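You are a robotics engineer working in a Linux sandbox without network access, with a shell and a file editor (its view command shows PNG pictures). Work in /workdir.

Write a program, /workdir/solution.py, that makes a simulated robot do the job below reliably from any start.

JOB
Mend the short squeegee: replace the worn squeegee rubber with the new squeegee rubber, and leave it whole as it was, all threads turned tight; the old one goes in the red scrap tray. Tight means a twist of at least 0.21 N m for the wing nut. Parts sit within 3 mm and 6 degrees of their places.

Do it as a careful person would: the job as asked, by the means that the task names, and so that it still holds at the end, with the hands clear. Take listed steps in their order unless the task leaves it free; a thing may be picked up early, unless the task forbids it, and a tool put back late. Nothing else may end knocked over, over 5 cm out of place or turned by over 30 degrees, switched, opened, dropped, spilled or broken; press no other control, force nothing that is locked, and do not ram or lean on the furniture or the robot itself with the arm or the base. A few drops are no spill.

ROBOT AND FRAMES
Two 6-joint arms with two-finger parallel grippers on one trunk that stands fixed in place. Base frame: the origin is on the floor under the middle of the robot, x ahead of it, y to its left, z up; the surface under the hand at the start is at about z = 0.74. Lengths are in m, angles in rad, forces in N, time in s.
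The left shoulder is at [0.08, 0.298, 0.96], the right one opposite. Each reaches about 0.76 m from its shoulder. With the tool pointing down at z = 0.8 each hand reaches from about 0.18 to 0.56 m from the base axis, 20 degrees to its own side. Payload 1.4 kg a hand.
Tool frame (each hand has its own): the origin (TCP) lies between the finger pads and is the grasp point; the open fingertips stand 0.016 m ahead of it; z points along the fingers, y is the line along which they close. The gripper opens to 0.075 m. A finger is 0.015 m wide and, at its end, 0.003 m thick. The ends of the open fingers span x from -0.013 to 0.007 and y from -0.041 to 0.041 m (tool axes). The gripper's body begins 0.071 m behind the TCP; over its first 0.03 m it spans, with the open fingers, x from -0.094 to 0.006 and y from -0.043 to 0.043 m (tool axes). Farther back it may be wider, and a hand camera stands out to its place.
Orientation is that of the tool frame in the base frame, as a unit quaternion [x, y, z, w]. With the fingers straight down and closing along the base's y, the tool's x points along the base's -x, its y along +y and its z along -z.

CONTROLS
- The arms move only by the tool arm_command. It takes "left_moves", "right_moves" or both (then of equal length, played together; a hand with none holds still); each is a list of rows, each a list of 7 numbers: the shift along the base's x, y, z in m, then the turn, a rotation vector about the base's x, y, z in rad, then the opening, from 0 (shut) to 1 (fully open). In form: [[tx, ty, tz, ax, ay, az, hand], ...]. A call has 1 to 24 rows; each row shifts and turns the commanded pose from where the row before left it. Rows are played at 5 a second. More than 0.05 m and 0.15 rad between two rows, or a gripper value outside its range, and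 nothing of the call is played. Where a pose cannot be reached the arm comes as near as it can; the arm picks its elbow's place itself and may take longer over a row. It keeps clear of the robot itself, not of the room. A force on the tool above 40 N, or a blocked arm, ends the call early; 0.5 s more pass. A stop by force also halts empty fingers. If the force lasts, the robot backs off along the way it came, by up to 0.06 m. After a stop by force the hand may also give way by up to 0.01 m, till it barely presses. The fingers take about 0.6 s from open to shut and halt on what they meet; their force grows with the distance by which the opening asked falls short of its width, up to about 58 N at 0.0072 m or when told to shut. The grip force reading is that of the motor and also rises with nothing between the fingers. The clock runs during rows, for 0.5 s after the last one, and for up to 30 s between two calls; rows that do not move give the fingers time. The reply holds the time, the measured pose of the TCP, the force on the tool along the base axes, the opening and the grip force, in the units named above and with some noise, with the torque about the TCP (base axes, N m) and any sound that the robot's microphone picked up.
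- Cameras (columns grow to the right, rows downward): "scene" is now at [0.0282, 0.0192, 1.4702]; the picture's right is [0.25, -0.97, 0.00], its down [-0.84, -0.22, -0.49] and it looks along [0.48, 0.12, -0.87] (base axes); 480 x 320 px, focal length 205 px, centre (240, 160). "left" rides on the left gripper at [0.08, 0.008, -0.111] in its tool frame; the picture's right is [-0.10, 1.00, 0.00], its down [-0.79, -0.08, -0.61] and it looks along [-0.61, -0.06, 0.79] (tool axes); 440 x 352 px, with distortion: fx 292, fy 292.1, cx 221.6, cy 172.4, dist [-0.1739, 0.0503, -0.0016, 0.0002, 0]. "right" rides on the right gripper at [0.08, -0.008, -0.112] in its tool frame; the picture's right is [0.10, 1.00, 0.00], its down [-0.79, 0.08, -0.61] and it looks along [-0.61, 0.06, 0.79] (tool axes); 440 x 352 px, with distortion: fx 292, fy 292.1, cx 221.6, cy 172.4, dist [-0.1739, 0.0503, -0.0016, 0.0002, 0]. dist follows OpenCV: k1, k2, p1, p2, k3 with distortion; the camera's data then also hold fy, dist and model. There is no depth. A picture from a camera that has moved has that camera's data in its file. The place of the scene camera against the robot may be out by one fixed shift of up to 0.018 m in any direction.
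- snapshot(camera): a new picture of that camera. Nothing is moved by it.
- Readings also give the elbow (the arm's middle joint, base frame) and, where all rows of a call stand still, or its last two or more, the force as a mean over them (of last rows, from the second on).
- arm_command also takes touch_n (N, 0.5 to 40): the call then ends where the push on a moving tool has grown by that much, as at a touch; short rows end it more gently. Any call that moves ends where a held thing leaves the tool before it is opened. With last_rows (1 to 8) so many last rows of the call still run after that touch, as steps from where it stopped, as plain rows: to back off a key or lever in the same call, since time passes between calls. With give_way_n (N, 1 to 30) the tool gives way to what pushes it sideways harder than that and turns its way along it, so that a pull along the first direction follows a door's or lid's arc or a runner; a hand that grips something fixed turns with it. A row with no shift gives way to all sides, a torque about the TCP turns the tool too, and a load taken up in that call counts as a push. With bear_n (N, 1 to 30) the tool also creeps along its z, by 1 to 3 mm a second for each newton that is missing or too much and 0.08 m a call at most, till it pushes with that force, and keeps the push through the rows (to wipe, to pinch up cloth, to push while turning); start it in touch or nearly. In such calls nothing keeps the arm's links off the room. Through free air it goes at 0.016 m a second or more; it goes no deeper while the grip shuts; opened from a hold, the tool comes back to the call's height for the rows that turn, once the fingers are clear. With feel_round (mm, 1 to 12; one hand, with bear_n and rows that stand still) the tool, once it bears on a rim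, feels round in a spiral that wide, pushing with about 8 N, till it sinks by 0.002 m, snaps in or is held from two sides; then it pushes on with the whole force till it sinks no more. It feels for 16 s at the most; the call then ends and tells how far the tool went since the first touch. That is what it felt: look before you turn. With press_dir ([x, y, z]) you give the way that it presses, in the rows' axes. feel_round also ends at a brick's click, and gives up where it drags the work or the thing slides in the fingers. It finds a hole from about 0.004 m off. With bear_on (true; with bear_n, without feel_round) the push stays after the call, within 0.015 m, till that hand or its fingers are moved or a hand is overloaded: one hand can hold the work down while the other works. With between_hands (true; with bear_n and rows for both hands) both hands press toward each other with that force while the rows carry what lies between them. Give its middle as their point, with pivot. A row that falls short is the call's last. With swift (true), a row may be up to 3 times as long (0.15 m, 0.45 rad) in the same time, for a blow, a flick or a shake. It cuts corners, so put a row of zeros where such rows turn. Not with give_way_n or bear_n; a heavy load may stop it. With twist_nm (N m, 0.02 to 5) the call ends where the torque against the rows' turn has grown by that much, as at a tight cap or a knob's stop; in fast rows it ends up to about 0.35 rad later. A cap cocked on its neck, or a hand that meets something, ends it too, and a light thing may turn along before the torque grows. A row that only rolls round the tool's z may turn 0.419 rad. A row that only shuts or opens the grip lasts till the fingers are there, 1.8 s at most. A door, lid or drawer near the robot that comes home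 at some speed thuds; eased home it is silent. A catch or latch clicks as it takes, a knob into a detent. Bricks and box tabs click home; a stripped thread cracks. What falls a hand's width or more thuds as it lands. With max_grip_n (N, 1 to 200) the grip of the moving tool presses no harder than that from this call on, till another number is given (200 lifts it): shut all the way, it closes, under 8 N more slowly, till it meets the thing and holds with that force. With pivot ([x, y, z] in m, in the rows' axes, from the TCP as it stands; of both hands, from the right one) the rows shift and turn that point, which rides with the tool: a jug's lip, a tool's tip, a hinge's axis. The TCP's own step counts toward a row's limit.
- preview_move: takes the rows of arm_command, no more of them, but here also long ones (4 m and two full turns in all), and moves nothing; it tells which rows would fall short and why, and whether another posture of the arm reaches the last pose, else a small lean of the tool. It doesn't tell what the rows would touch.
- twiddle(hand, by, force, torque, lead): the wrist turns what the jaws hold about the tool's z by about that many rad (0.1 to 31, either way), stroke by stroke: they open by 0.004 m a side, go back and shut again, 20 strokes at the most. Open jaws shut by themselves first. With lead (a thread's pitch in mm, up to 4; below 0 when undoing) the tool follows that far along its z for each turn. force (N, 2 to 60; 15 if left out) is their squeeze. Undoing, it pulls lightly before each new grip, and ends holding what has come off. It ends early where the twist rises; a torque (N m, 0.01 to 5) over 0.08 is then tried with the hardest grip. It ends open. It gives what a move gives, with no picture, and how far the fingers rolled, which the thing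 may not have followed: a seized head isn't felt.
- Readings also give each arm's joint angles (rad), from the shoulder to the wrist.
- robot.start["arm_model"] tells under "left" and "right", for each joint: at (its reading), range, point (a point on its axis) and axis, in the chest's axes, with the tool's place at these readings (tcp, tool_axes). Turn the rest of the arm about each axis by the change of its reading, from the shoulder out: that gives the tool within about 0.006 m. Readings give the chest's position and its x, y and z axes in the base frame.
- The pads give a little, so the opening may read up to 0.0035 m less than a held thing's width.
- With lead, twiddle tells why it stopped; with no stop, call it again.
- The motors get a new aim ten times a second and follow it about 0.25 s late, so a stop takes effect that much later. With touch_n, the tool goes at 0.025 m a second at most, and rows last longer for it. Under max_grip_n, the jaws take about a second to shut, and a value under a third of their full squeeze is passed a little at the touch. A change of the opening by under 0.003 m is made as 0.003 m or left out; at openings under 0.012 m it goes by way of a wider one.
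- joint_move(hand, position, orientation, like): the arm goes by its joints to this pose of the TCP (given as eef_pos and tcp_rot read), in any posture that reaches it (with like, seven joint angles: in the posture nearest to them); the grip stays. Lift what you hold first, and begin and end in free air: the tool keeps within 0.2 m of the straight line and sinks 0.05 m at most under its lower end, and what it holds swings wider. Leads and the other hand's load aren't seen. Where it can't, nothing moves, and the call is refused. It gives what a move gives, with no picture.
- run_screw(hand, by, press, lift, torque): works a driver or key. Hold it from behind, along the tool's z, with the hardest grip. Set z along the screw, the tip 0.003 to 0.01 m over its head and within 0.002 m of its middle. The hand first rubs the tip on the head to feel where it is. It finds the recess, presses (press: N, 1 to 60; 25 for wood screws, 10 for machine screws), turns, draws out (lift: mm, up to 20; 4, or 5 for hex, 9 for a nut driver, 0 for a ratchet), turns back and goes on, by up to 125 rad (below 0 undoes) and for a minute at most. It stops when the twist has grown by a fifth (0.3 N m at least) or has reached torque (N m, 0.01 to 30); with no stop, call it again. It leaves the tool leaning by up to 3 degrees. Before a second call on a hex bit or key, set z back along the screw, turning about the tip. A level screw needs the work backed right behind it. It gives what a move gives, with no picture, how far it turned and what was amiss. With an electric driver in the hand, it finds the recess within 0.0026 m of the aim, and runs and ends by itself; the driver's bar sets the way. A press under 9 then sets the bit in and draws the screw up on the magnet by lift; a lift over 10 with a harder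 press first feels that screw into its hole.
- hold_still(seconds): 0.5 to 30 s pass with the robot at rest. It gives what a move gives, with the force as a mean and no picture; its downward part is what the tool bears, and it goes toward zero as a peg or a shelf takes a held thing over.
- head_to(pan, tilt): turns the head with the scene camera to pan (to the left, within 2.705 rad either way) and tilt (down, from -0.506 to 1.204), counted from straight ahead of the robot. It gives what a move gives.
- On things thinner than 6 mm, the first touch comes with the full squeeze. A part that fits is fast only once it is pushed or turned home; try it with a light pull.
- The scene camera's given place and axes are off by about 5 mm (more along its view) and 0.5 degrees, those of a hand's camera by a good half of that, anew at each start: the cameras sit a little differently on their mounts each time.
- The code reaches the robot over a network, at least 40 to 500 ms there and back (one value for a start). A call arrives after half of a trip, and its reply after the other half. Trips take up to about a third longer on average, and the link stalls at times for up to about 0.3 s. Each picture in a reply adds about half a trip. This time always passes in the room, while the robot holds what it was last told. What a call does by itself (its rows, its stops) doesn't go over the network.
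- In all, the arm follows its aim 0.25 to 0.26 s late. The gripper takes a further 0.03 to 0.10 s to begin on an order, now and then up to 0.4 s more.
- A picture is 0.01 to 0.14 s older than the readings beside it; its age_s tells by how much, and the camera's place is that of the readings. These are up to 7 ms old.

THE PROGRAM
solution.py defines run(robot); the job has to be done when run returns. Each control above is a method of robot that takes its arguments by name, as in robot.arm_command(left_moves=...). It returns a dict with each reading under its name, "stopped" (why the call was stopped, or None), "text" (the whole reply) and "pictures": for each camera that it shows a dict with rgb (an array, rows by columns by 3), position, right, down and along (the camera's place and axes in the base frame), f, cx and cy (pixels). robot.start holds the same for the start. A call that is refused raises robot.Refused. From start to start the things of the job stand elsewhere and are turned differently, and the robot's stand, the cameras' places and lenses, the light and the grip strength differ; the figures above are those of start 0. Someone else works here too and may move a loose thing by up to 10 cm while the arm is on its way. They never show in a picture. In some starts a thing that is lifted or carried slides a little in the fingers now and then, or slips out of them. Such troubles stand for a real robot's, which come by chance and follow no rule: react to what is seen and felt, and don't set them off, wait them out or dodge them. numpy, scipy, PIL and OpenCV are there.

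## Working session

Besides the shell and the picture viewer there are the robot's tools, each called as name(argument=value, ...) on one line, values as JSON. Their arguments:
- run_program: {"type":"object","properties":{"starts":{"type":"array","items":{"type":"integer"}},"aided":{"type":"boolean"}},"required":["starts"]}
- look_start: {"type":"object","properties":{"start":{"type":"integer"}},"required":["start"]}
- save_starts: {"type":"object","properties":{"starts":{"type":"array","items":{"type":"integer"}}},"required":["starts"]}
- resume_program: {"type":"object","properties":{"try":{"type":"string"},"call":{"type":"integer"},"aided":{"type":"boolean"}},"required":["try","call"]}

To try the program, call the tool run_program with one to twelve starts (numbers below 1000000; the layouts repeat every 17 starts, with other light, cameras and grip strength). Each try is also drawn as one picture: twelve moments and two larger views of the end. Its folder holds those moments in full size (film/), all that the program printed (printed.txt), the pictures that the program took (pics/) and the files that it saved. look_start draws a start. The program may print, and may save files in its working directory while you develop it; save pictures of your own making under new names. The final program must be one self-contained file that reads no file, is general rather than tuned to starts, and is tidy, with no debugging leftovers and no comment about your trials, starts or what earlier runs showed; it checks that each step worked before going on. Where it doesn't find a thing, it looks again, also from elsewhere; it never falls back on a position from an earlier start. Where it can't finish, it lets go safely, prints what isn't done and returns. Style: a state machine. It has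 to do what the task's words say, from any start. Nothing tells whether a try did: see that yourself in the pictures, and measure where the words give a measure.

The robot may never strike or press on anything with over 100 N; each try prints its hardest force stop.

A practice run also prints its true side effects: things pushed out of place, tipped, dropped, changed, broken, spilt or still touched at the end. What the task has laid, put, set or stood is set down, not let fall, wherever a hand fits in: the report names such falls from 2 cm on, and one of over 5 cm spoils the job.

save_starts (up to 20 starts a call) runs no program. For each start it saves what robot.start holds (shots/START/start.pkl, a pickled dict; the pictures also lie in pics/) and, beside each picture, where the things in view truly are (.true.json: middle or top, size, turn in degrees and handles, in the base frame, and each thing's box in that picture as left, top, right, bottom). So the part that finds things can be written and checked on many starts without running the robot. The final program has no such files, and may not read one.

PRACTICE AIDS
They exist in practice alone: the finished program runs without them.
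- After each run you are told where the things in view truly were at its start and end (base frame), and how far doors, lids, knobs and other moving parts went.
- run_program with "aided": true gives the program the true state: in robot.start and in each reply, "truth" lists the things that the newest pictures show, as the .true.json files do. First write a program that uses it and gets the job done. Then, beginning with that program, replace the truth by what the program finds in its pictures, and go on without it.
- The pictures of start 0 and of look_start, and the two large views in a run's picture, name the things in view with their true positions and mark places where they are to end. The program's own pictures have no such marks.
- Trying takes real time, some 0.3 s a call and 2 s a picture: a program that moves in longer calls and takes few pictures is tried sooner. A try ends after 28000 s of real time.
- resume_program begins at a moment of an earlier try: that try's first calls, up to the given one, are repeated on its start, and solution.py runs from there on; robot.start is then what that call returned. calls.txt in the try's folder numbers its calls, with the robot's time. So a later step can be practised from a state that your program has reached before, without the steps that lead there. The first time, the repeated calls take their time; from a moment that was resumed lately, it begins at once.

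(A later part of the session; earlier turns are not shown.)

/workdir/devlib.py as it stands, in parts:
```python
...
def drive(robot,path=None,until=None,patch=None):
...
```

View /workdir/my/m119.png

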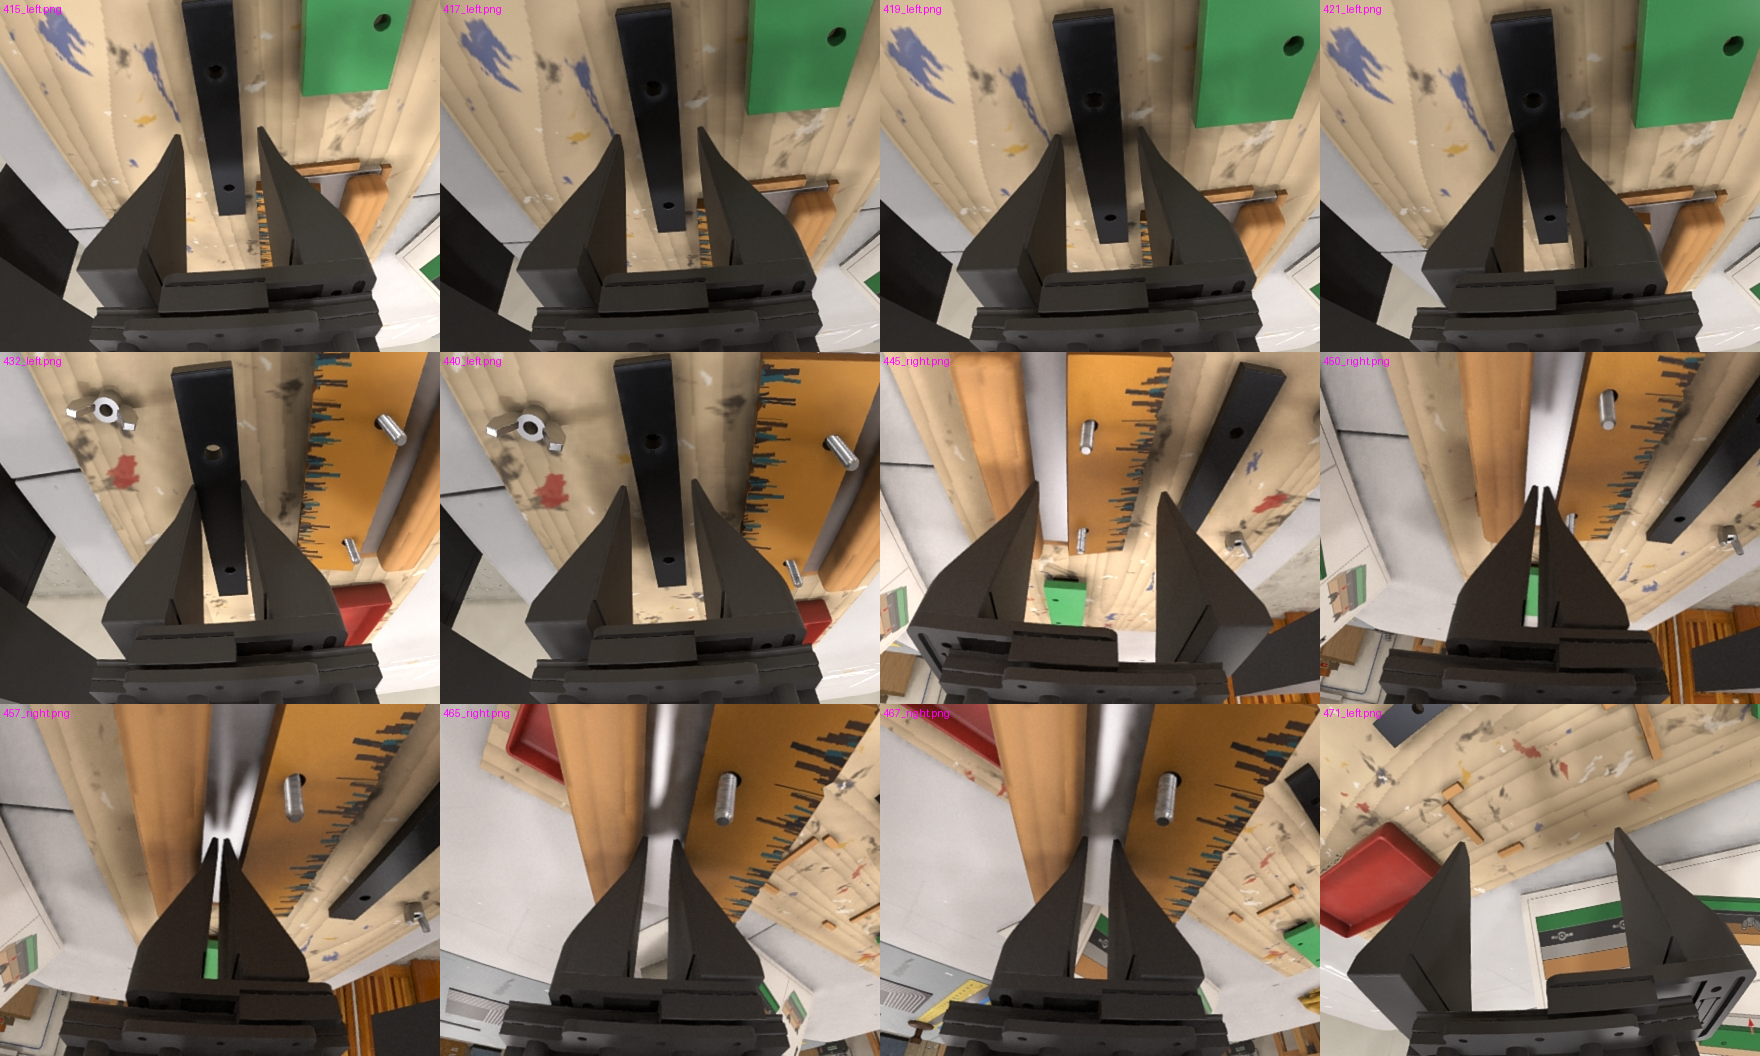

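```bash
cd /workdir && cat src/e_cell.py && cat devlib.py
```

```text
# ---------------------------------------------------------------- the workplace

class Cell:
    """The two hands, the board's map, and looking."""
    # The left hand's poses for mapping the board: x, y, z and yaw in degrees. The right hand's are mirrored.
    SURVEY = [(-0.07, 0.03, 0.15, 0), (-0.07, 0.1, 0.14, -40), (-0.03, 0.06, 0.11, -90), (-0.05, 0.2, 0.12, -80),
              (-0.07, 0.24, 0.13, 0), (-0.01, 0.14, 0.08, 30), (-0.085, 0.08, 0.07, 0), (-0.085, 0.0, 0.07, -90)]

    def __init__(self, robot):
        self.robot = robot
        self.hands = [Hand(robot, "left"), Hand(robot, "right")]
        self.board = Board()

    def other(self, hand):
        return self.hands[hand is self.hands[0]]

    def park(self, hand):
        """Takes a hand up and aside."""
        p = apply(twist(hand.errors[9:15]) @ hand.work, (0.24, 0.36 * hand.sign, BOARD_TOP + 0.19))
        self.rise(hand, 0.065)
        hand.unread = np.zeros(6)
        hand.move((*p, yaw_of(hand.work), 0), trim=np.zeros(6), pace=0.045, spin=0.2)
        hand.parked = True

    def find_squeegee_from_afar(self):
        """Sets the work frame roughly, from the head's camera."""
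        for head in (None, (0.0, 1.0), (0.35, 0.95), (-0.35, 0.95), (0.0, 0.7)):
            if head:
                for hand in self.hands:
                    if not hand.parked:
                        self.park(hand)
                self.robot.head_to(pan=head[0], tilt=head[1])
            view = View(self.robot.snapshot(camera="scene")["pictures"]["scene"])
            view.T = frame((0, 0, -BOARD_TOP)) @ view.read
            ground = np.stack(np.meshgrid(np.linspace(0.2, 0.65, 40), np.linspace(-0.4, 0.4, 60), 0), -1).reshape(-1, 3)
            uv = view.pixels(ground)
            ground, (u, v) = ground[view.inside(uv)], uv[view.inside(uv)].round().astype(int).T
            bright = view.lightness[v, u] > np.percentile(view.lightness[v, u], 60) - 0.3
            warm = view.warmth[v, u] > np.percentile(view.warmth[v, u][bright], 10) + 0.2
            if (bright & warm).sum() < 50:
                continue
            view.tone = view.tone_at(ground[bright & warm])
            T, fit = find_pattern([view], BAR_TOP, (0.42, 0.0), 0.35, np.arange(-45, 46, 3) * DEG, SQUEEGEE_PATTERN, 0.003)
            if fit > 0.45:
                for hand in self.hands:
                    hand.work = inv(frame((0, 0, BOARD_TOP - BAR_TOP)) @ T)
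                    hand.take_pose()
                return
        raise Trouble("the squeegee was not found")

    def rebase(self, origin, scale=1.0):
        self.board.rebase(origin, scale)
        for hand in self.hands:
            hand.work = inv(origin) @ hand.work
            hand.learn(3)
            hand.take_pose()

    def centre_on_bar(self):
        """Ties the work frame and its scale to the clamp bar as it lies on the studs."""
        rough, _ = find_pattern(self.board.views, BAR_TOP, (0, 0), 0.04, np.arange(-8, 8.1) * DEG, SQUEEGEE_PATTERN, 0.001)
        rough[2, 3] = 0

        def place(x):
            return rough @ flat_frame(x[0], x[1], 0, x[2]) @ np.diag([1 + x[3]] * 3 + [1]) @ frame((0, 0, BAR_TOP - BAR_HALF[2]))

        shots = [(v, darkness(v), box_shape(v, BAR_HALF), v.hidden) for v in self.board.views
                 if v.inside(v.pixels([(0, -0.03, BAR_TOP), (0, 0.03, BAR_TOP)])).any()]
        x, share = fit_outline(shots, place, (0.004, 0.004, 0.03, 0.03), (8, 6, 4, 2, 2))
        if share < 0.4:
            raise Trouble("the clamp bar was not made out")
        self.rebase(rough @ flat_frame(x[0], x[1], 0, x[2]), 1 + x[3])

    def finger_mask(self, hand, view):
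        T, mask = hand.tool_in(view), np.zeros((view.h, view.w), np.uint8)
        for s in (-1, 1):
            for (z0, back0, thick0), (z1, back1, thick1) in (((0.001, -0.007, 0.004), (-0.02, -0.025, 0.008)),
                                                             ((-0.02, -0.025, 0.008), (-0.07, -0.07, 0.03))):
                P = [(x, s * (hand.width / 2 + y), z) for z, back, thick in ((z0, back0, thick0), (z1, back1, thick1))
                     for x in (back, 0.007) for y in (-0.0005, thick)]
                cv2.fillConvexPoly(mask, cv2.convexHull(view.pixels(apply(T, P)).round().astype(np.int32)), 1)
        mask[int(view.pixels(apply(T, (0.007, 0, -0.075)))[1]):] = 1
        return cv2.dilate(mask, disk(2))

    def within_reach(self, hand, pose):
        """The pose, moved off the trunk or toward the shoulder as far as needed."""
        pose = np.array(pose, float)
        for _ in range(20):
            if hand.clearance(pose) < 0.015:
                pose[0] += 0.01
            elif hand.margin(pose) < 0.05:
                pose[:2] += 0.015 * unit((hand.shoulder() - pose[:3])[:2])
            else:
                break
        return pose

    def survey(self):
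        """Maps the board with both hands' cameras, and learns the arms' errors on the way."""
        front = np.stack(np.meshgrid(np.linspace(-0.14, -0.05, 20), np.linspace(-0.3, 0.3, 60), 0), -1).reshape(-1, 3)
        first = max(self.hands, key=lambda h: h.margin((-0.06, 0, 0.15, 0, 0)))
        for hand in (first, self.other(first)):
            s, hand.parked = hand.sign, False
            for x, y, z, yaw in self.SURVEY:
                hand.move(self.within_reach(hand, (x, s * y, z, s * yaw * DEG, 0)), rest=1)
                view = hand.picture()
                if hand.tone is None:
                    view.tone = hand.tone = view.tone_at(front)
                view.hidden = self.finger_mask(hand, view)
                if not self.board.views:
                    T, fit = find_pattern([view], BAR_TOP, (0, 0), 0.07, np.arange(-12, 12.1, 1) * DEG, SQUEEGEE_PATTERN, 0.001)
                    if fit < 0.3:
                        continue
                    view.T = inv(frame((0, 0, -BAR_TOP)) @ T) @ view.T
                    view.mark_wood(0.006)
                elif not self.board.locate(view, 0.06 if len(hand.sights) < 3 else 0.025):
                    continue
                self.board.views.append(view)
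                hand.sights.append((view, hand.q))
                self.board.adjust(3 if len(self.board.views) < 5 else 0)
                if len(self.board.views) == 3:
                    self.centre_on_bar()
                hand.learn(3)
            if len(hand.sights) < 5 or not hand.calibrate_camera([view for view, _ in hand.sights]):
                raise Trouble(f"the {hand.side} hand could not find its bearings")
            hand.learn(3)
            if hand is first:
                self.park(hand)
        self.board.adjust(4)
        self.centre_on_bar()

    def look(self, hand):
        """A picture. It is sure where the board told its camera's pose; else that rests on the readings."""
        view = hand.picture()
        guess = view.T
        for reach in (0.008, 0.02):
            view.T = guess
            if self.board.locate(view, reach) and np.linalg.norm(gap(view.T, guess) * np.repeat([1, 0.2], 3)) < 0.015:
                view.sure = True
                break
        else:
            view.T = guess
        view.hidden = self.finger_mask(hand, view)
        view.tool = hand.tool_in(view)
        hand.unread = gap(view.tool, hand.believed())
        return view

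    def check(self, hand, why):
        """Raises Trouble where a move ended early or the load has left the fingers."""
        part = hand.load
        if part and why:
            hand.jaws(0)
        if part and hand.width < 0.002:
            hand.load = None
            part.T = flat_frame(*(hand.where() @ part.held)[:2, 3], 0, yaw_of(hand.where() @ part.held))
            part.lost = True
            raise Trouble(f"the {part.name} slipped out of the fingers")
        if why:
            raise (OutOfReach if why == "out of reach" else Trouble)(f"the {hand.side} arm was stopped: {why}")

    def rise(self, hand, height):
        """Goes straight up to at least that height; a load goes in short steps, so that it draws off the studs freely."""
        if not hand.load and hand.pose[2] < height - 0.002:
            self.check(hand, hand.move(np.r_[hand.pose[:2], height, hand.pose[3:]], trim=hand.trim / 2, pace=0.008))
        for _ in range(12):
            if hand.where()[2, 3] > height - (0.003 if hand.load else 0.01):
                break
            self.check(hand, hand.correct(hand.shifted(z=np.clip(height - hand.pose[2], 0, 0.007)), (0.8, 0.8, 0.5)))
        if hand.stopped:
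            hand.come_to_rest()

    def travel(self, hand, pose, opening=None):
        """Goes up, across and down to pose, with the other hand out of the way."""
        other = self.other(hand)
        if not other.parked:
            self.park(other)
        hand.parked = False
        height = CARRY_HEIGHT + GRIP_HEIGHT if hand.load else 0.065
        self.rise(hand, height)
        hand.opening = hand.opening if opening is None else opening
        hand.unread = np.zeros(6)
        above = np.r_[pose[:2], max(height, pose[2]), pose[3:]]
        trim = np.r_[0, 0, np.clip(hand.trim[2] / 2, 0, 0.004), 0, 0, 0]
        pace, spin = (0.015, 0.14) if hand.load else (0.03, 0.25)
        self.check(hand, hand.move(above, trim=trim, pace=pace, spin=spin, rest=1))
        if pose[2] < height - 1e-6:
            self.check(hand, hand.move(pose, pace=0.006, rest=1))

    def lower(self, hand, pose):
        """Goes down to pose in short steps, or until something bears the hand. Returns how far above pose it is."""
        for _ in range(int((hand.pose[2] - pose[2]) / 0.003) + 4):
            arrived = hand.pose[2] < pose[2] + 1e-6
            step = np.r_[pose[:2], max(pose[2], hand.pose[2] - 0.003), pose[3:]]
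            self.check(hand, hand.correct(step, (0.4, 0.4, 0.6 * arrived)))
            lag = -hand.miss()[2]
            if hand.bears() and lag > 0.003 or lag > 0.008 or step[2] == pose[2] and (lag < 0.002 or hand.bears()):
                break
        return hand.where()[2, 3] - pose[2]


import sys, pickle, time, traceback, builtins, os, glob
sys.path.insert(0,'/workdir')
import numpy as np
np.set_printoptions(suppress=True,linewidth=170,precision=2)
import core
from core import *
_f=open('dev.txt','w')
SPY=[None]
def log(*a,end='\n'):
    _f.write((f'[{SPY[0].n}] ' if SPY[0] and log.fresh else '')+' '.join(str(x) for x in a)+end); _f.flush(); log.fresh=end=='\n'
log.fresh=True
core.print=log
class Spy:
    def __init__(s,robot): s._r=robot; s.start=robot.start; s.Refused=robot.Refused; s.n=0; s.truth=None; s.clock=0; SPY[0]=s; s.pics=0
    def __getattr__(s,name):
        f=getattr(s._r,name)
        def g(**kw):
            r=f(**kw); s.n+=1
            if r.get('truth'): s.truth=r['truth']
            if r.get('pictures'): s.pics+=1
            s.clock=r.get('clock',s.clock)
            if r.get('stopped'): log('STOP',r['stopped'],r['text'][:200].replace('\n',' '))
            for k in r:
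                if 'sound' in k or 'heard' in k: log('SOUND',r[k])
            return r
        return g
U=np.repeat([1e3,1/DEG],3)
def PP(T): return np.r_[T[:3,3]*1e3,turn_of(T[:3,:3])/DEG]
def things(robot,*names):
    return [(t['name'][:9],[round(x*1000) for x in t['centre']],round(t['yaw']),t['tilt']) for t in (robot.truth or []) if 'centre' in t and any(n in t['name'] for n in names)]
def attach(job,robot):
    job.robot=robot
    for h in job.hands: h.robot=robot
def slim(v):
    import copy
    v=copy.copy(v); v.log=v.warmth=v.greenness=v.lightness=v.tensor=None; return v
def fat(v):
    v.log = np.log(v.rgb.astype(np.float32) + 8); soft = cv2.GaussianBlur(v.log, (0, 0), 0.8)
    v.warmth = soft[..., 0] - soft[..., 2]; v.greenness = soft[..., 1] - (soft[..., 0] + soft[..., 2]) / 2; v.lightness = soft.mean(2); return v
def save(job,name):
    r=job.robot; job.calls=r.n; attach(job,None)
    views=job.board.views; sights=[h.sights for h in job.hands]
    if len(glob.glob('s_*.pkl')): 
        job.board.views=[]
        for h in job.hands: h.sights=[]
    pickle.dump(job,open(name,'wb')); attach(job,r); job.board.views=views
    for h,s in zip(job.hands,sights): h.sights=s
def load(path,robot):
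    job=pickle.load(open(path,'rb')); attach(job,robot); robot.n=job.calls; return job
VIEWS=[]
_look=Cell.look
def look(self,hand):
    v=_look(self,hand); VIEWS.append((self.robot.n,getattr(self,'state',''),hand.side,slim(v)))
    log('   look',hand.side[0],'' if v.sure else 'UNSURE',v.tool[:3,3]*1e3,'miss',hand.miss()*U,'F',hand.force,'w',hand.width,things(self.robot,*WATCH.get(self.state,('nut',))) if self.robot.truth else '')
    return v
WATCH={'remove_bar':('bar','holder'),'scrap_old':('worn','holder','tray'),'fit_new':('new','holder'),'fit_bar':('bar','new','holder')}
Cell.look=look
_swing=Handling.swing
SPYSWING=[False]
def swing(self,hand,nut,angle,**o):
    why=_swing(self,hand,nut,angle,**o)
    if SPYSWING[0] and abs(angle)>1:
        self.robot.snapshot(camera=hand.side); log(things(self.robot,'holder'),end=' ')
    return why
Handling.swing=swing
def told(cls,name,fmt):
    f=getattr(cls,name)
    def g(self,*a,**k):
        r=f(self,*a,**k); log('  ',name,fmt(self,r,*a)); return r
    setattr(cls,name,g)
told(Slab,'follow',lambda s,r,*a:(s.name,r,PP(s.T).round(1).tolist()))
told(Slab,'spot',lambda s,r,*a:(s.name,r,PP(s.T).round(1).tolist()))
told(Tray,'spot',lambda s,r,*a:(s.name,r,PP(s.T).round(1).tolist()))
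told(Nut,'spot',lambda s,r,*a:(s.end,r,PP(s.T).round(1).tolist()))
told(Nut,'follow',lambda s,r,*a:(s.end,r))
told(Holder,'spot',lambda s,r,*a:(r,PP(s.T).round(1).tolist()))
told(Handling,'gauge',lambda s,r,h,n:(round(r,2),PP(n.T).round(1).tolist()))
told(Handling,'slide_home',lambda s,r,*a:round(r*1e3,1))
told(Handling,'press_down',lambda s,r,*a:'')
def drive(robot,path=None,until=None,patch=None):
    robot=Spy(robot); t=time.time()
    try:
        job=load(path,robot) if path else Job(robot)
        if patch: patch(job)
        while job.state in job.STEPS and job.state!=until and job.tries[job.state,job.nut.end]<job.TRIES:
            log('=== STATE',job.state,job.nut.end,'clock',robot.clock,'pics',robot.pics,'real %.0f'%(time.time()-t))
            job.step()
            save(job,f's_{robot.n}.pkl')
        if job.state!=until: job.finish()
        log('=== END',job.state,'clock',robot.clock,'pics',robot.pics,'real %.0f'%(time.time()-t),{k:v for k,v in job.tries.items() if v>1})
        print(job.state,{k:v for k,v in job.tries.items() if v>1})
    except Exception: log(traceback.format_exc()); print('EXC')
    pickle.dump(VIEWS,open('views.pkl','wb'))
told(Handling,'push_flat',lambda s,r,p:'')
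told(Handling,'draw_clear',lambda s,r,p:'')
def drops(robot,path,name,spots,after=None):
    """Dev only: lets a slab fall at given places and tries to take it again."""
    robot=Spy(robot); res=[]
    try:
        job=load(path,robot); part=getattr(job,name); key={'old':'worn','new':'new','bar':'bar'}[name]
        WATCH[job.state]=(key,'tray')
        goal=job.place_in_tray() if name=='old' else job.holder.stud(0,PLATE_TOP)
        for spot in list(spots)+[None]:
            n0=robot.n
            for t in range(8):
                try: hand=job.pick(part,goal); break
                except job.setbacks as e:
                    log('failed:',e)
                    for h in job.hands: job.attempt(job.free_hand,h)
            else:
                res.append('FAIL'); break
            job.look(hand); log('### HELD after',t,'failures',robot.n-n0,'calls; roll in hand %.1f'%(np.arctan2(*(hand.where()@part.held)[2,[0,2]])/DEG),things(robot,key)); res.append((t,robot.n-n0))
            if spot is None: break
            x,y,yaw=spot
            T=flat_frame(x,y,0,yaw*DEG)@frame((-part.middle[0,3],0,0))
            if abs(wrap(yaw_of(part.T)))>np.pi/2: T=part.turned(T)
            try: job.travel(hand,job.pose_for(hand,T,CARRY_HEIGHT))
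            except Trouble as e: log('failed:',e); continue
            hand.jaws(hand.width+0.014); hand.load=None; part.T=T; part.lost=True
            job.attempt(job.free_hand,hand); job.look(hand); log('### DROPPED at',spot,things(robot,key))
        if after and res[-1]!='FAIL':
            save(job,f's_{robot.n}.pkl'); s=job.state
            while job.state==s and job.tries[job.state,job.nut.end]<job.TRIES: job.step()
            res.append(job.state)
        save(job,f's_{robot.n}.pkl'); print(res)
    except Exception: log(traceback.format_exc()); print('EXC',res)
    pickle.dump(VIEWS,open('views.pkl','wb'))
def drop1(robot,path,name,spots):
    """Dev only: lets a slab fall at one place (chosen by a file), then runs the state."""
    robot=Spy(robot); res=[]
    try:
        job=load(path,robot); part=getattr(job,name); key={'old':'worn','new':'new','bar':'bar'}[name]
        job.pushes=Counter(); job.holder.seen=True
        for h in job.hands: h.stopped=False
        s=job.state; WATCH[s]=(key,'tray')
        goal=job.place_in_tray() if name=='old' else job.holder.stud(0,PLATE_TOP)
        for spot in spots:
            for t in range(5):
                try: hand=job.pick(part,goal); break
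                except job.setbacks as e:
                    log('failed:',e)
                    for h in job.hands: job.attempt(job.free_hand,h)
            else:
                res.append('NOPICK'); break
            x,y,yaw=spot
            T=flat_frame(x,y,0,yaw*DEG)@frame((-part.middle[0,3],0,0))
            if abs(wrap(yaw_of(part.T)))>np.pi/2: T=part.turned(T)
            try: job.travel(hand,job.pose_for(hand,T,CARRY_HEIGHT))
            except Trouble as e: log('failed:',e); continue
            hand.jaws(hand.width+0.014); hand.load=None; part.T=T; part.lost=True
            job.attempt(job.free_hand,hand); job.look(hand); log('### DROPPED at',spot,things(robot,key,'tray'))
            n0=robot.n; job.tries=Counter(); job.state=s
            while job.state==s and job.tries[job.state,job.nut.end]<job.TRIES: job.step()
            log('### RESULT',job.state,job.tries[s,job.nut.end],robot.n-n0,things(robot,key,'tray'))
            res.append((job.state!=s,job.tries[s,job.nut.end],robot.n-n0)); save(job,f's_{robot.n}.pkl')
            if job.state==s: break
            job.state=s
        print(res)
    except Exception: log(traceback.format_exc()); print('EXC',res)
    pickle.dump(VIEWS,open('views.pkl','wb'))
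_swing2=Handling.swing
def swing2(self,hand,nut,angle,**o):
    why=_swing2(self,hand,nut,angle,**o)
    if angle<0: log('   swing %.0f'%(angle/DEG),why or '','tw %.2f'%hand.twisting(),'M %.2f'%hand.moment[2],'lag',(gap(hand.aim,hand.read)*U).round(1).tolist(),'F',hand.force.round().tolist(),'w',hand.width,'yaw %.0f'%((hand.pose[3]-hand.bearing(hand.pose))/DEG))
    return why
Handling.swing=swing2
told(FallenNut,'spot',lambda s,r,*a:('FALLEN',r,PP(s.T).round(1).tolist(),round(float(getattr(s,'fitv',0)),2)))
told(FallenNut,'seek',lambda s,r,*a:('FALLEN',r,PP(s.T).round(1).tolist(),round(float(getattr(s,'fitv',0)),2)))
told(Handling,'lower',lambda s,r,h,p:(round(r*1e3,1),h.force.tolist()))
def topple(robot,path,spots,end=None,quick=True):
    """Dev only: lets the nut fall tilted at given places, then takes it again."""
    robot=Spy(robot); res=[]
    try:
        if path: job=load(path,robot)
        else:
            job=Job(robot)
            while job.state!='remove_bar': job.step()
            save(job,f's_{robot.n}.pkl')
        nut=job.nuts[0]
        job.pushes=Counter(); job.holder.seen=True
        for h in job.hands: h.stopped=False
        goal=job.holder.stud(nut.end,THREAD_START)
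        for spot in list(spots)+[None]:
            n0=robot.n
            for t in range(3):
                try:
                    hand=job.pick(nut,goal); break
                except job.setbacks as e:
                    log('failed:',e)
                    for h in job.hands: job.attempt(job.free_hand,h)
                    if quick==2: t=None; break
            else: t=None
            if t is None: res.append('FAIL'); break
            res.append((t,robot.n-n0)); log('### HELD',res[-1]); save(job,f's_{robot.n}.pkl')
            if spot is None: break
            x,y,yaw=spot[:3]
            if len(spot)>3: core.FARTHEST_LEANS=(-30*DEG,spot[3]*DEG)
            job.set_down(hand,frame((x,y,0)))
            # shut fingers push against a wing from the side, swiftly
            b=hand.bearing(nut.T[:3,3]); g=job.plan(nut,nut.T,nut.T); job.take(g,nut); hand=g.hand
            job.rise(hand,0.02); hand.move(np.r_[x,y,0.02,b+wrap(yaw*DEG-b,np.pi),0.1],rest=1)
            s=np.sign(np.cos(yaw*DEG-hand.pose[3])); t0=hand.trim
            hand.move(hand.pose,trim=t0+np.r_[0,0,0,s*1.08*np.cos(hand.pose[3]),s*1.08*np.sin(hand.pose[3]),0],rest=2)
            hand.jaws(0.025); hand.load=None; nut.lost=True
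            hand.move(hand.shifted(z=0.03)); hand.move(hand.pose,trim=t0,rest=2)
            job.attempt(job.free_hand,hand); job.look(hand); log('### DROPPED at',spot,things(robot,'nut')); save(job,f's_{robot.n}.pkl')
        if end and res[-1]!='FAIL':
            while job.state!=end and job.tries[job.state,job.nut.end]<job.TRIES: job.step()
            res.append(job.state)
        print(res)
    except Exception: log(traceback.format_exc()); print('EXC',res)
    pickle.dump(VIEWS,open('views.pkl','wb'))
def threshold(robot,path,leans):
    robot=Spy(robot); res=[]
    try:
        job=load(path,robot); nut=job.nuts[0]
        for L in leans:
            core.FARTHEST_LEANS=(-30*DEG,L*DEG); log('### LEAN',L)
            try: job.find(nut); res.append((L,'up')); break
            except job.setbacks as e:
                log('failed:',e); res.append((L,str(e)))
                for h in job.hands: job.attempt(job.free_hand,h)
        print(res)
    except Exception: log(traceback.format_exc()); print('EXC',res)
    pickle.dump(VIEWS,open('views.pkl','wb'))
```

```bash
cd /workdir && cat > solution.py <<'E'
import sys; sys.path.insert(0,'/workdir')
from devlib import *
def run(robot): drive(robot,None,'fit_new')
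E
cat replay.py; cat brief.py; cat src/b_view.py | sed -n 1,200p
```

```text
"""Offline: rebuild views from a run's pictures with a pickled job of the same start."""
import pickle,numpy as np,glob,sys,json,cv2
import devlib
import __main__
class Refused(Exception): pass
__main__.Refused=Refused
from core import *
import core
from PIL import Image
from devlib import PP
def say(*a): sys.stdout.write(' '.join(str(x) for x in a)+'\n')
core.print=say; devlib.log=say
def pic(path):
    d=json.load(open(path[:-4]+'.json')); d['rgb']=np.array(Image.open(path).convert('RGB')); return d
def relook(job,path,width=None):
    side='left' if 'left' in path else 'right'
    hand=job.hands[side=='right']; d=pic(path)
    class R:
        n=0; truth=None
        def snapshot(s,camera): return {'pictures':{camera:d}}
    hand.robot=R()
    hand.read=View(d).read@inv(hand.mount)
    p=pose_of(hand.work@hand.read,0.0); p=pose_of(hand.work@hand.read,hand.bearing(p))
    hand.q,ok=hand.chain.inverse(hand.read,hand.guess_joints(p))
    if width is not None: hand.width=width
    return devlib._look(job,hand)
def draw(view,boxes,path,S=2):
    im=cv2.resize(view.rgb[...,::-1].copy(),None,fx=S,fy=S,interpolation=cv2.INTER_CUBIC)
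    for (T,half),c in zip(boxes,[(0,0,255),(255,0,0),(0,255,0),(255,0,255),(0,255,255)]*5):
        pts=box_outline(apply(inv(T),view.eye),half,0.002)[0]
        for p in view.pixels(apply(T,pts)): cv2.circle(im,tuple(((p+0.5)*S).astype(int).tolist()),1,c,-1)
    if path: cv2.imwrite(path,im)
    return im
import sys,re
run,a,b=sys.argv[1],int(sys.argv[2]),int(sys.argv[3]); mode=sys.argv[4] if len(sys.argv)>4 else ''
for l in open(f'/workdir/runs/{run}/dev.txt'):
    m=re.match(r'\[(\d+)\]',l)
    if m and not a<=int(m.group(1))<=b: continue
    if ' look ' in l:
        if 'l' not in mode: continue
        m=re.search(r"^(\[\d+\]).*?look (\w) *(\w*) *\[([^\]]*)\].*miss \[([^\]]*)\] F \[([^\]]*)\] w ([0-9.]+)(.*)",l.strip())
        r=lambda s,n=3:' '.join('%.0f'%float(x) for x in s.split()[:n])
        t=re.search(r"\('\w+ \w+', ([^)]*)\)",m.group(8))
        print(m.group(1),m.group(2),m.group(3),r(m.group(4)),'m',r(m.group(5)),'F',r(m.group(6)),'w',m.group(7),t.group(1) if t else '')
    elif 'spot' in l or 'follow' in l:
        if 's' in mode and ('scrap tray' not in l or 't' in mode): print(re.sub(r'\.\d','',l.strip())[:100])
    elif 'step:' not in l: print(l.strip()[:170])
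# ---------------------------------------------------------------- pictures

class View:
    """A picture and the pose T of its camera."""

    def __init__(self, picture):
        self.rgb = np.asarray(picture["rgb"])
        self.h, self.w = self.rgb.shape[:2]
        self.f = np.array([picture["f"], picture.get("fy", picture["f"])], float)
        self.c = np.array([picture["cx"], picture["cy"]], float) - 0.5
        self.dist = np.array(picture.get("dist", np.zeros(5)), float)
        axes = np.array([picture["right"], picture["down"], picture["along"]], float).T
        self.read = frame(picture["position"], Rotation.from_matrix(axes).as_matrix())
        self.T = self.read
        self.log = np.log(self.rgb.astype(np.float32) + 8)
        soft = cv2.GaussianBlur(self.log, (0, 0), 0.8)
        self.warmth = soft[..., 0] - soft[..., 2]
        self.greenness = soft[..., 1] - (soft[..., 0] + soft[..., 2]) / 2
        self.lightness = soft.mean(2)
        self.tone = self.wood = self.tensor = self.tool = None
        self.sure = False
        self.hidden = np.zeros((self.h, self.w), np.uint8)

    @property
    def eye(self):
        return self.T[:3, 3]

    def gradients(self):
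        """The products xx, xy and yy of the colour gradient."""
        if self.tensor is None:
            soft = cv2.GaussianBlur(self.log, (0, 0), 0.7)
            grey = soft.mean(2, keepdims=True)
            gx, gy = (cv2.Sobel(np.concatenate([grey, 2 * (soft - grey)], 2), -1, *d) / 8 for d in ((1, 0), (0, 1)))
            self.tensor = np.stack([(gx * gx).sum(2), (gx * gy).sum(2), (gy * gy).sum(2)], -1)
        return self.tensor

    def lens(self, Q):
        z = np.maximum(Q[..., 2], 1e-3)
        x, y = Q[..., 0] / z, Q[..., 1] / z
        k1, k2, p1, p2, k3 = self.dist.tolist()
        r2 = np.minimum(x * x + y * y, 2.5)
        k = 1 + r2 * (k1 + r2 * (k2 + r2 * k3))
        u = x * k + 2 * p1 * x * y + p2 * (r2 + 2 * x * x)
        v = y * k + p1 * (r2 + 2 * y * y) + 2 * p2 * x * y
        (fx, fy), (cx, cy) = self.f.tolist(), self.c.tolist()
        return np.stack([u * fx + cx, v * fy + cy], -1)

    def pixels(self, P):
        return self.lens((np.asarray(P) - self.eye) @ self.T[:3, :3])

    def inside(self, uv, margin=0):
        return (uv >= margin).all(-1) & (uv < np.array([self.w, self.h]) - 1 - margin).all(-1)

    def rays(self, uv):
        K = np.array([[self.f[0], 0, self.c[0]], [0, self.f[1], self.c[1]], [0, 0, 1]])
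        n = cv2.undistortPointsIter(np.asarray(uv, float).reshape(-1, 1, 2), K, self.dist, None, None,
                                    (cv2.TERM_CRITERIA_COUNT, 20, 0)).reshape(-1, 2)
        return np.c_[n, np.ones(len(n))] @ self.T[:3, :3].T

    def hit(self, uv, z=0.0):
        d = self.rays(uv)
        return self.eye + d * ((z - self.eye[2]) / d[:, 2])[:, None]

    def grid(self, plane, shape, step):
        """Pixels of a grid that starts at the origin of the frame plane and runs along its x and y."""
        M = (inv(self.T) @ plane).astype(np.float32)
        i = np.arange(shape[0], dtype=np.float32)[:, None, None] * step
        j = np.arange(shape[1], dtype=np.float32)[None, :, None] * step
        return self.lens(M[:3, 3] + i * M[:3, 0] + j * M[:3, 1]).astype(np.float32)

    def slide(self, P):
        """How the board points P under fixed pixels move when the camera is nudged."""
        d = P - self.eye
        J = np.concatenate([np.tile(np.eye(3), (len(d), 1, 1)), np.cross(d[:, None], np.eye(3))], 2)
        return J[:, :2] - (d[:, :2] / d[:, 2:])[:, :, None] * J[:, 2:]

    def cover(self, T, lo, hi):
        """Mask of the box from lo to hi in the frame T."""
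        axes = [np.linspace(a, b, n) for a, b, n in zip(lo, hi, (5, 7, 2))]
        uv = self.pixels(apply(T, np.stack(np.meshgrid(*axes), -1).reshape(-1, 3)))
        mask = np.zeros((self.h, self.w), np.uint8)
        cv2.fillConvexPoly(mask, cv2.convexHull(np.clip(uv, -2000, 2000).round().astype(np.int32)), 1)
        return mask

    def tone_at(self, P):
        """The typical colour of the picture at the points P."""
        uv = self.pixels(P)
        u, v = uv[self.inside(uv)].round().astype(int).T
        lit = self.lightness[v, u] > np.percentile(self.lightness[v, u], 80) - 0.5
        return np.array([np.median(c[v, u][lit]) for c in (self.warmth, self.greenness, self.lightness)])

    def mark_wood(self, margin=0.0):
        """Marks the bare board with its specks."""
        warm, green, light = self.tone
        m = (abs(self.warmth - warm) < 0.17) & (abs(self.greenness - green) < 0.07) & (self.lightness > light - 0.9)
        m = cv2.morphologyEx(m.astype(np.uint8), cv2.MORPH_OPEN, disk(2))
        _, label, stats, _ = cv2.connectedComponentsWithStats(1 - m, connectivity=4)
        speck = stats[:, cv2.CC_STAT_AREA] < 700
        speck[0] = True
        grow = np.array([margin, margin, 0])
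        m = speck[label].astype(np.uint8) * (1 - self.cover(np.eye(4), HOLDER_BOX[0] - grow, HOLDER_BOX[1] + grow))
        m[[0, -1]] = m[:, [0, -1]] = 0
        self.wood = cv2.erode(m, disk(3))

    def colour(self, name):
        """How much each pixel has that colour, from 0 to 1, judged against the board's tone."""
        warm, green, light = (c - t for c, t in zip((self.warmth, self.greenness, self.lightness), self.tone))
        if name == "dark":
            sheen = ramp(light, -0.2, -0.45) * ramp(warm, -0.27, -0.34)
            return np.maximum(ramp(light, -0.55, -1.0) * ramp(warm, 0.35, 0.1), sheen) * ramp(green, 0.25, 0.1)
        if name == "green":
            return ramp(green, 0.15, 0.4)
        if name == "red":
            return ramp(green, -0.14, -0.26)
        return ramp(warm, 0.2, 0.45) * ramp(green, -0.25, -0.12)


def find_pattern(views, z, centre, reach, yaws, patches, step=0.002):
    """Finds a flat pattern at the height z. A patch is (colour, weight, x from, x to, half length).

    Returns its frame and how well it fits, 1 at best."""
    rim = int(np.ceil(max(max(abs(p[2]), abs(p[3]), p[4]) for p in patches) / step)) + 1
    n = int(reach / step) + rim
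    plane = frame((centre[0] - n * step, centre[1] - n * step, z))
    seen, colours = 0, {p[0]: 0 for p in patches}
    for view in views:
        uv = view.grid(plane, (2 * n + 1, 2 * n + 1), step)
        weight = cv2.remap(1 - view.hidden.astype(np.float32), uv, None, cv2.INTER_NEAREST)
        seen = seen + weight
        for name in colours:
            colours[name] = colours[name] + weight * cv2.remap(view.colour(name), uv, None, cv2.INTER_LINEAR)
    layers = {name: c / np.maximum(seen, 1) for name, c in colours.items()}
    layers["seen"] = np.minimum(seen, 1)
    best, m = (-np.inf, None), 2 * (n - rim) + 1
    for yaw in yaws:
        M = cv2.getRotationMatrix2D((n, n), -yaw / DEG, 1)
        sums = {name: cv2.integral(cv2.warpAffine(layer, M, seen.shape)) for name, layer in layers.items()}
        fit = 0
        for name, weight, x0, x1, half in patches:
            a, b, c, d = (rim + int(round(e / step + 0.5 + 1e-6)) for e in (x0, x1, -half, half))
            total, area = (S[b:b + m, d:d + m] - S[a:a + m, d:d + m] - S[b:b + m, c:c + m] + S[a:a + m, c:c + m]
                           for S in (sums[name], sums["seen"]))
            size = (b - a) * (d - c)
            fit = fit + weight * (total + 0.25 * (size - area)) / size
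        i, j = np.unravel_index(np.argmax(fit), fit.shape)
        if fit[i, j] > best[0]:
            best = (fit[i, j], flat_frame(centre[0], centre[1], z, yaw) @ frame(((i + rim - n) * step, (j + rim - n) * step, 0)))
    return best[1], best[0]


def slab_pattern(colour, half, border=0.008):
    """A rectangle of one colour with none of it round about."""
    x, y = half[:2]
    ratio = (x + border) * (y + border) / (x * y)
    return [(colour, 1 + 0.5 / (ratio - 1), -x, x, y), (colour, -0.5 * ratio / (ratio - 1), -x - border, x + border, y + border)]


SQUEEGEE_PATTERN = [("dark", 0.4, -0.011, 0.011, 0.08), ("orange", 0.5, -0.034, -0.011, 0.08),
                    ("orange", 0.4, 0.035, 0.059, 0.08), ("orange", -0.3, -0.011, 0.03, 0.08),
                    ("orange", -0.6, -0.06, 0.085, 0.12), ("dark", -0.5, -0.06, 0.085, 0.12)]


def box_outline(eye, half, step=0.003):
    """Points along the outline of a box about the origin as seen from eye, with directions and inner points."""
    points, along = [], []
    for k in range(3):
        a, b = (i for i in range(3) if i != k)
        for sa in (-1, 1):
            for sb in (-1, 1):
                if (sa * eye[a] > half[a]) != (sb * eye[b] > half[b]):
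                    q = np.zeros((max(2, int(2 * half[k] / step)), 3))
                    q[:, k] = np.linspace(-1, 1, len(q)) * (half[k] - 0.002)
                    q[:, a], q[:, b] = sa * half[a], sb * half[b]
                    points.append(q)
                    along.append(np.tile(np.eye(3)[k], (len(q), 1)))
    points, along = np.vstack(points), np.vstack(along)
    return points, along, points * along


def finger_outline(width):
    """The same for the two fingertips, from the point between them, in the tool's axes."""
    edges = [((5.8, 0.7, 0), (5.8, 1.9, 0), 3), ((5.8, 2.9, -2), (5.8, 5.5, -16), 12),
             ((3.8, 0, 0), (-3.9, 0, 0), 7), ((-7.6, 0, -2), (-23.1, 0.4, -20), 12)]
    points = np.vstack([np.linspace(a, b, n) for a, b, n in edges]) / 1000 + (0, width / 2 + 0.0003, 0)
    along = np.vstack([np.tile(unit(np.subtract(b, a)), (n, 1)) for a, b, n in edges])
    inner = np.tile((0, width / 2 + 0.002, -0.01), (len(points), 1))
    return tuple(np.vstack([a, a * (1, -1, 1)]) for a in (points, along, inner))


def outline_pixels(view, T, outline):
    """Pixels and outward normals of an outline that is given in the frame T."""
    points, along, inner = outline
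    uv = view.pixels(apply(T, points))
    normal = unit((view.pixels(apply(T, points + along * 1e-4)) - uv)[:, ::-1] * (1, -1))
    return uv, normal * np.sign(((uv - view.pixels(apply(T, inner))) * normal).sum(1))[:, None]


def find_edges(image, uv, normal, reach, least):
    """Along each normal, the place where the image falls most steeply."""
    d = np.arange(-reach - 1.5, reach + 1.6, 0.5)
```

run_program(starts=[119])

```text
start 119: the program ran to its end; ended at 676 s after 381 calls; force stops 0; side effects: none; picture: runs/078_start119/film.png
truly, at the start (base frame, m): new squeegee rubber middle [0.419, 0.345, 0.761], turned -90.0 degrees; clamp bar middle [0.405, 0.11, 0.768], turned -90.0 degrees; wing nut middle [0.405, 0.155, 0.781], turned -90.0 degrees; wing nut middle [0.405, 0.065, 0.781], turned -90.0 degrees; worn squeegee rubber middle [0.393, 0.11, 0.759], turned -90.0 degrees; red scrap tray top [0.425, -0.13, 0.753], turned -90.0 degrees; squeegee work board middle [0.375, 0.11, 0.748], turned -90.0 degrees; squeegee holder middle [0.429, 0.11, 0.767], turned -90.0 degrees; red scrap tray middle [0.425, -0.13, 0.761], turned -90.0 degrees; squeegee leaflet middle [0.679, 0.192, 0.873], turned -103.0 degrees
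truly, at the end (base frame, m): new squeegee rubber middle [0.419, 0.345, 0.761], turned -90.0 degrees; clamp bar middle [0.324, 0.111, 0.753], turned -90.0 degrees; wing nut middle [0.275, 0.171, 0.758], turned 155.0 degrees; worn squeegee rubber middle [0.426, -0.124, 0.757], turned -90.0 degrees; red scrap tray top [0.425, -0.13, 0.753], turned -90.0 degrees; red scrap tray middle [0.425, -0.13, 0.761], turned -90.0 degrees; squeegee holder middle [0.429, 0.109, 0.767], turned -90.0 degrees; squeegee work board middle [0.375, 0.11, 0.748], turned -90.0 degrees; squeegee leaflet middle [0.679, 0.192, 0.873], turned -103.0 degrees; printed yellow t-shirt middle [0.441, 0.72, 0.775], its own corners (two of the hem, then the upper outer ends) [[0.521, 0.716, 0.742], [0.446, 0.697, 0.741], [0.424, 0.818, 0.741], [0.501, 0.647, 0.743]], the middle of its top edge [0.349, 0.773, 0.742], 17% lying open
fit_new {}
```

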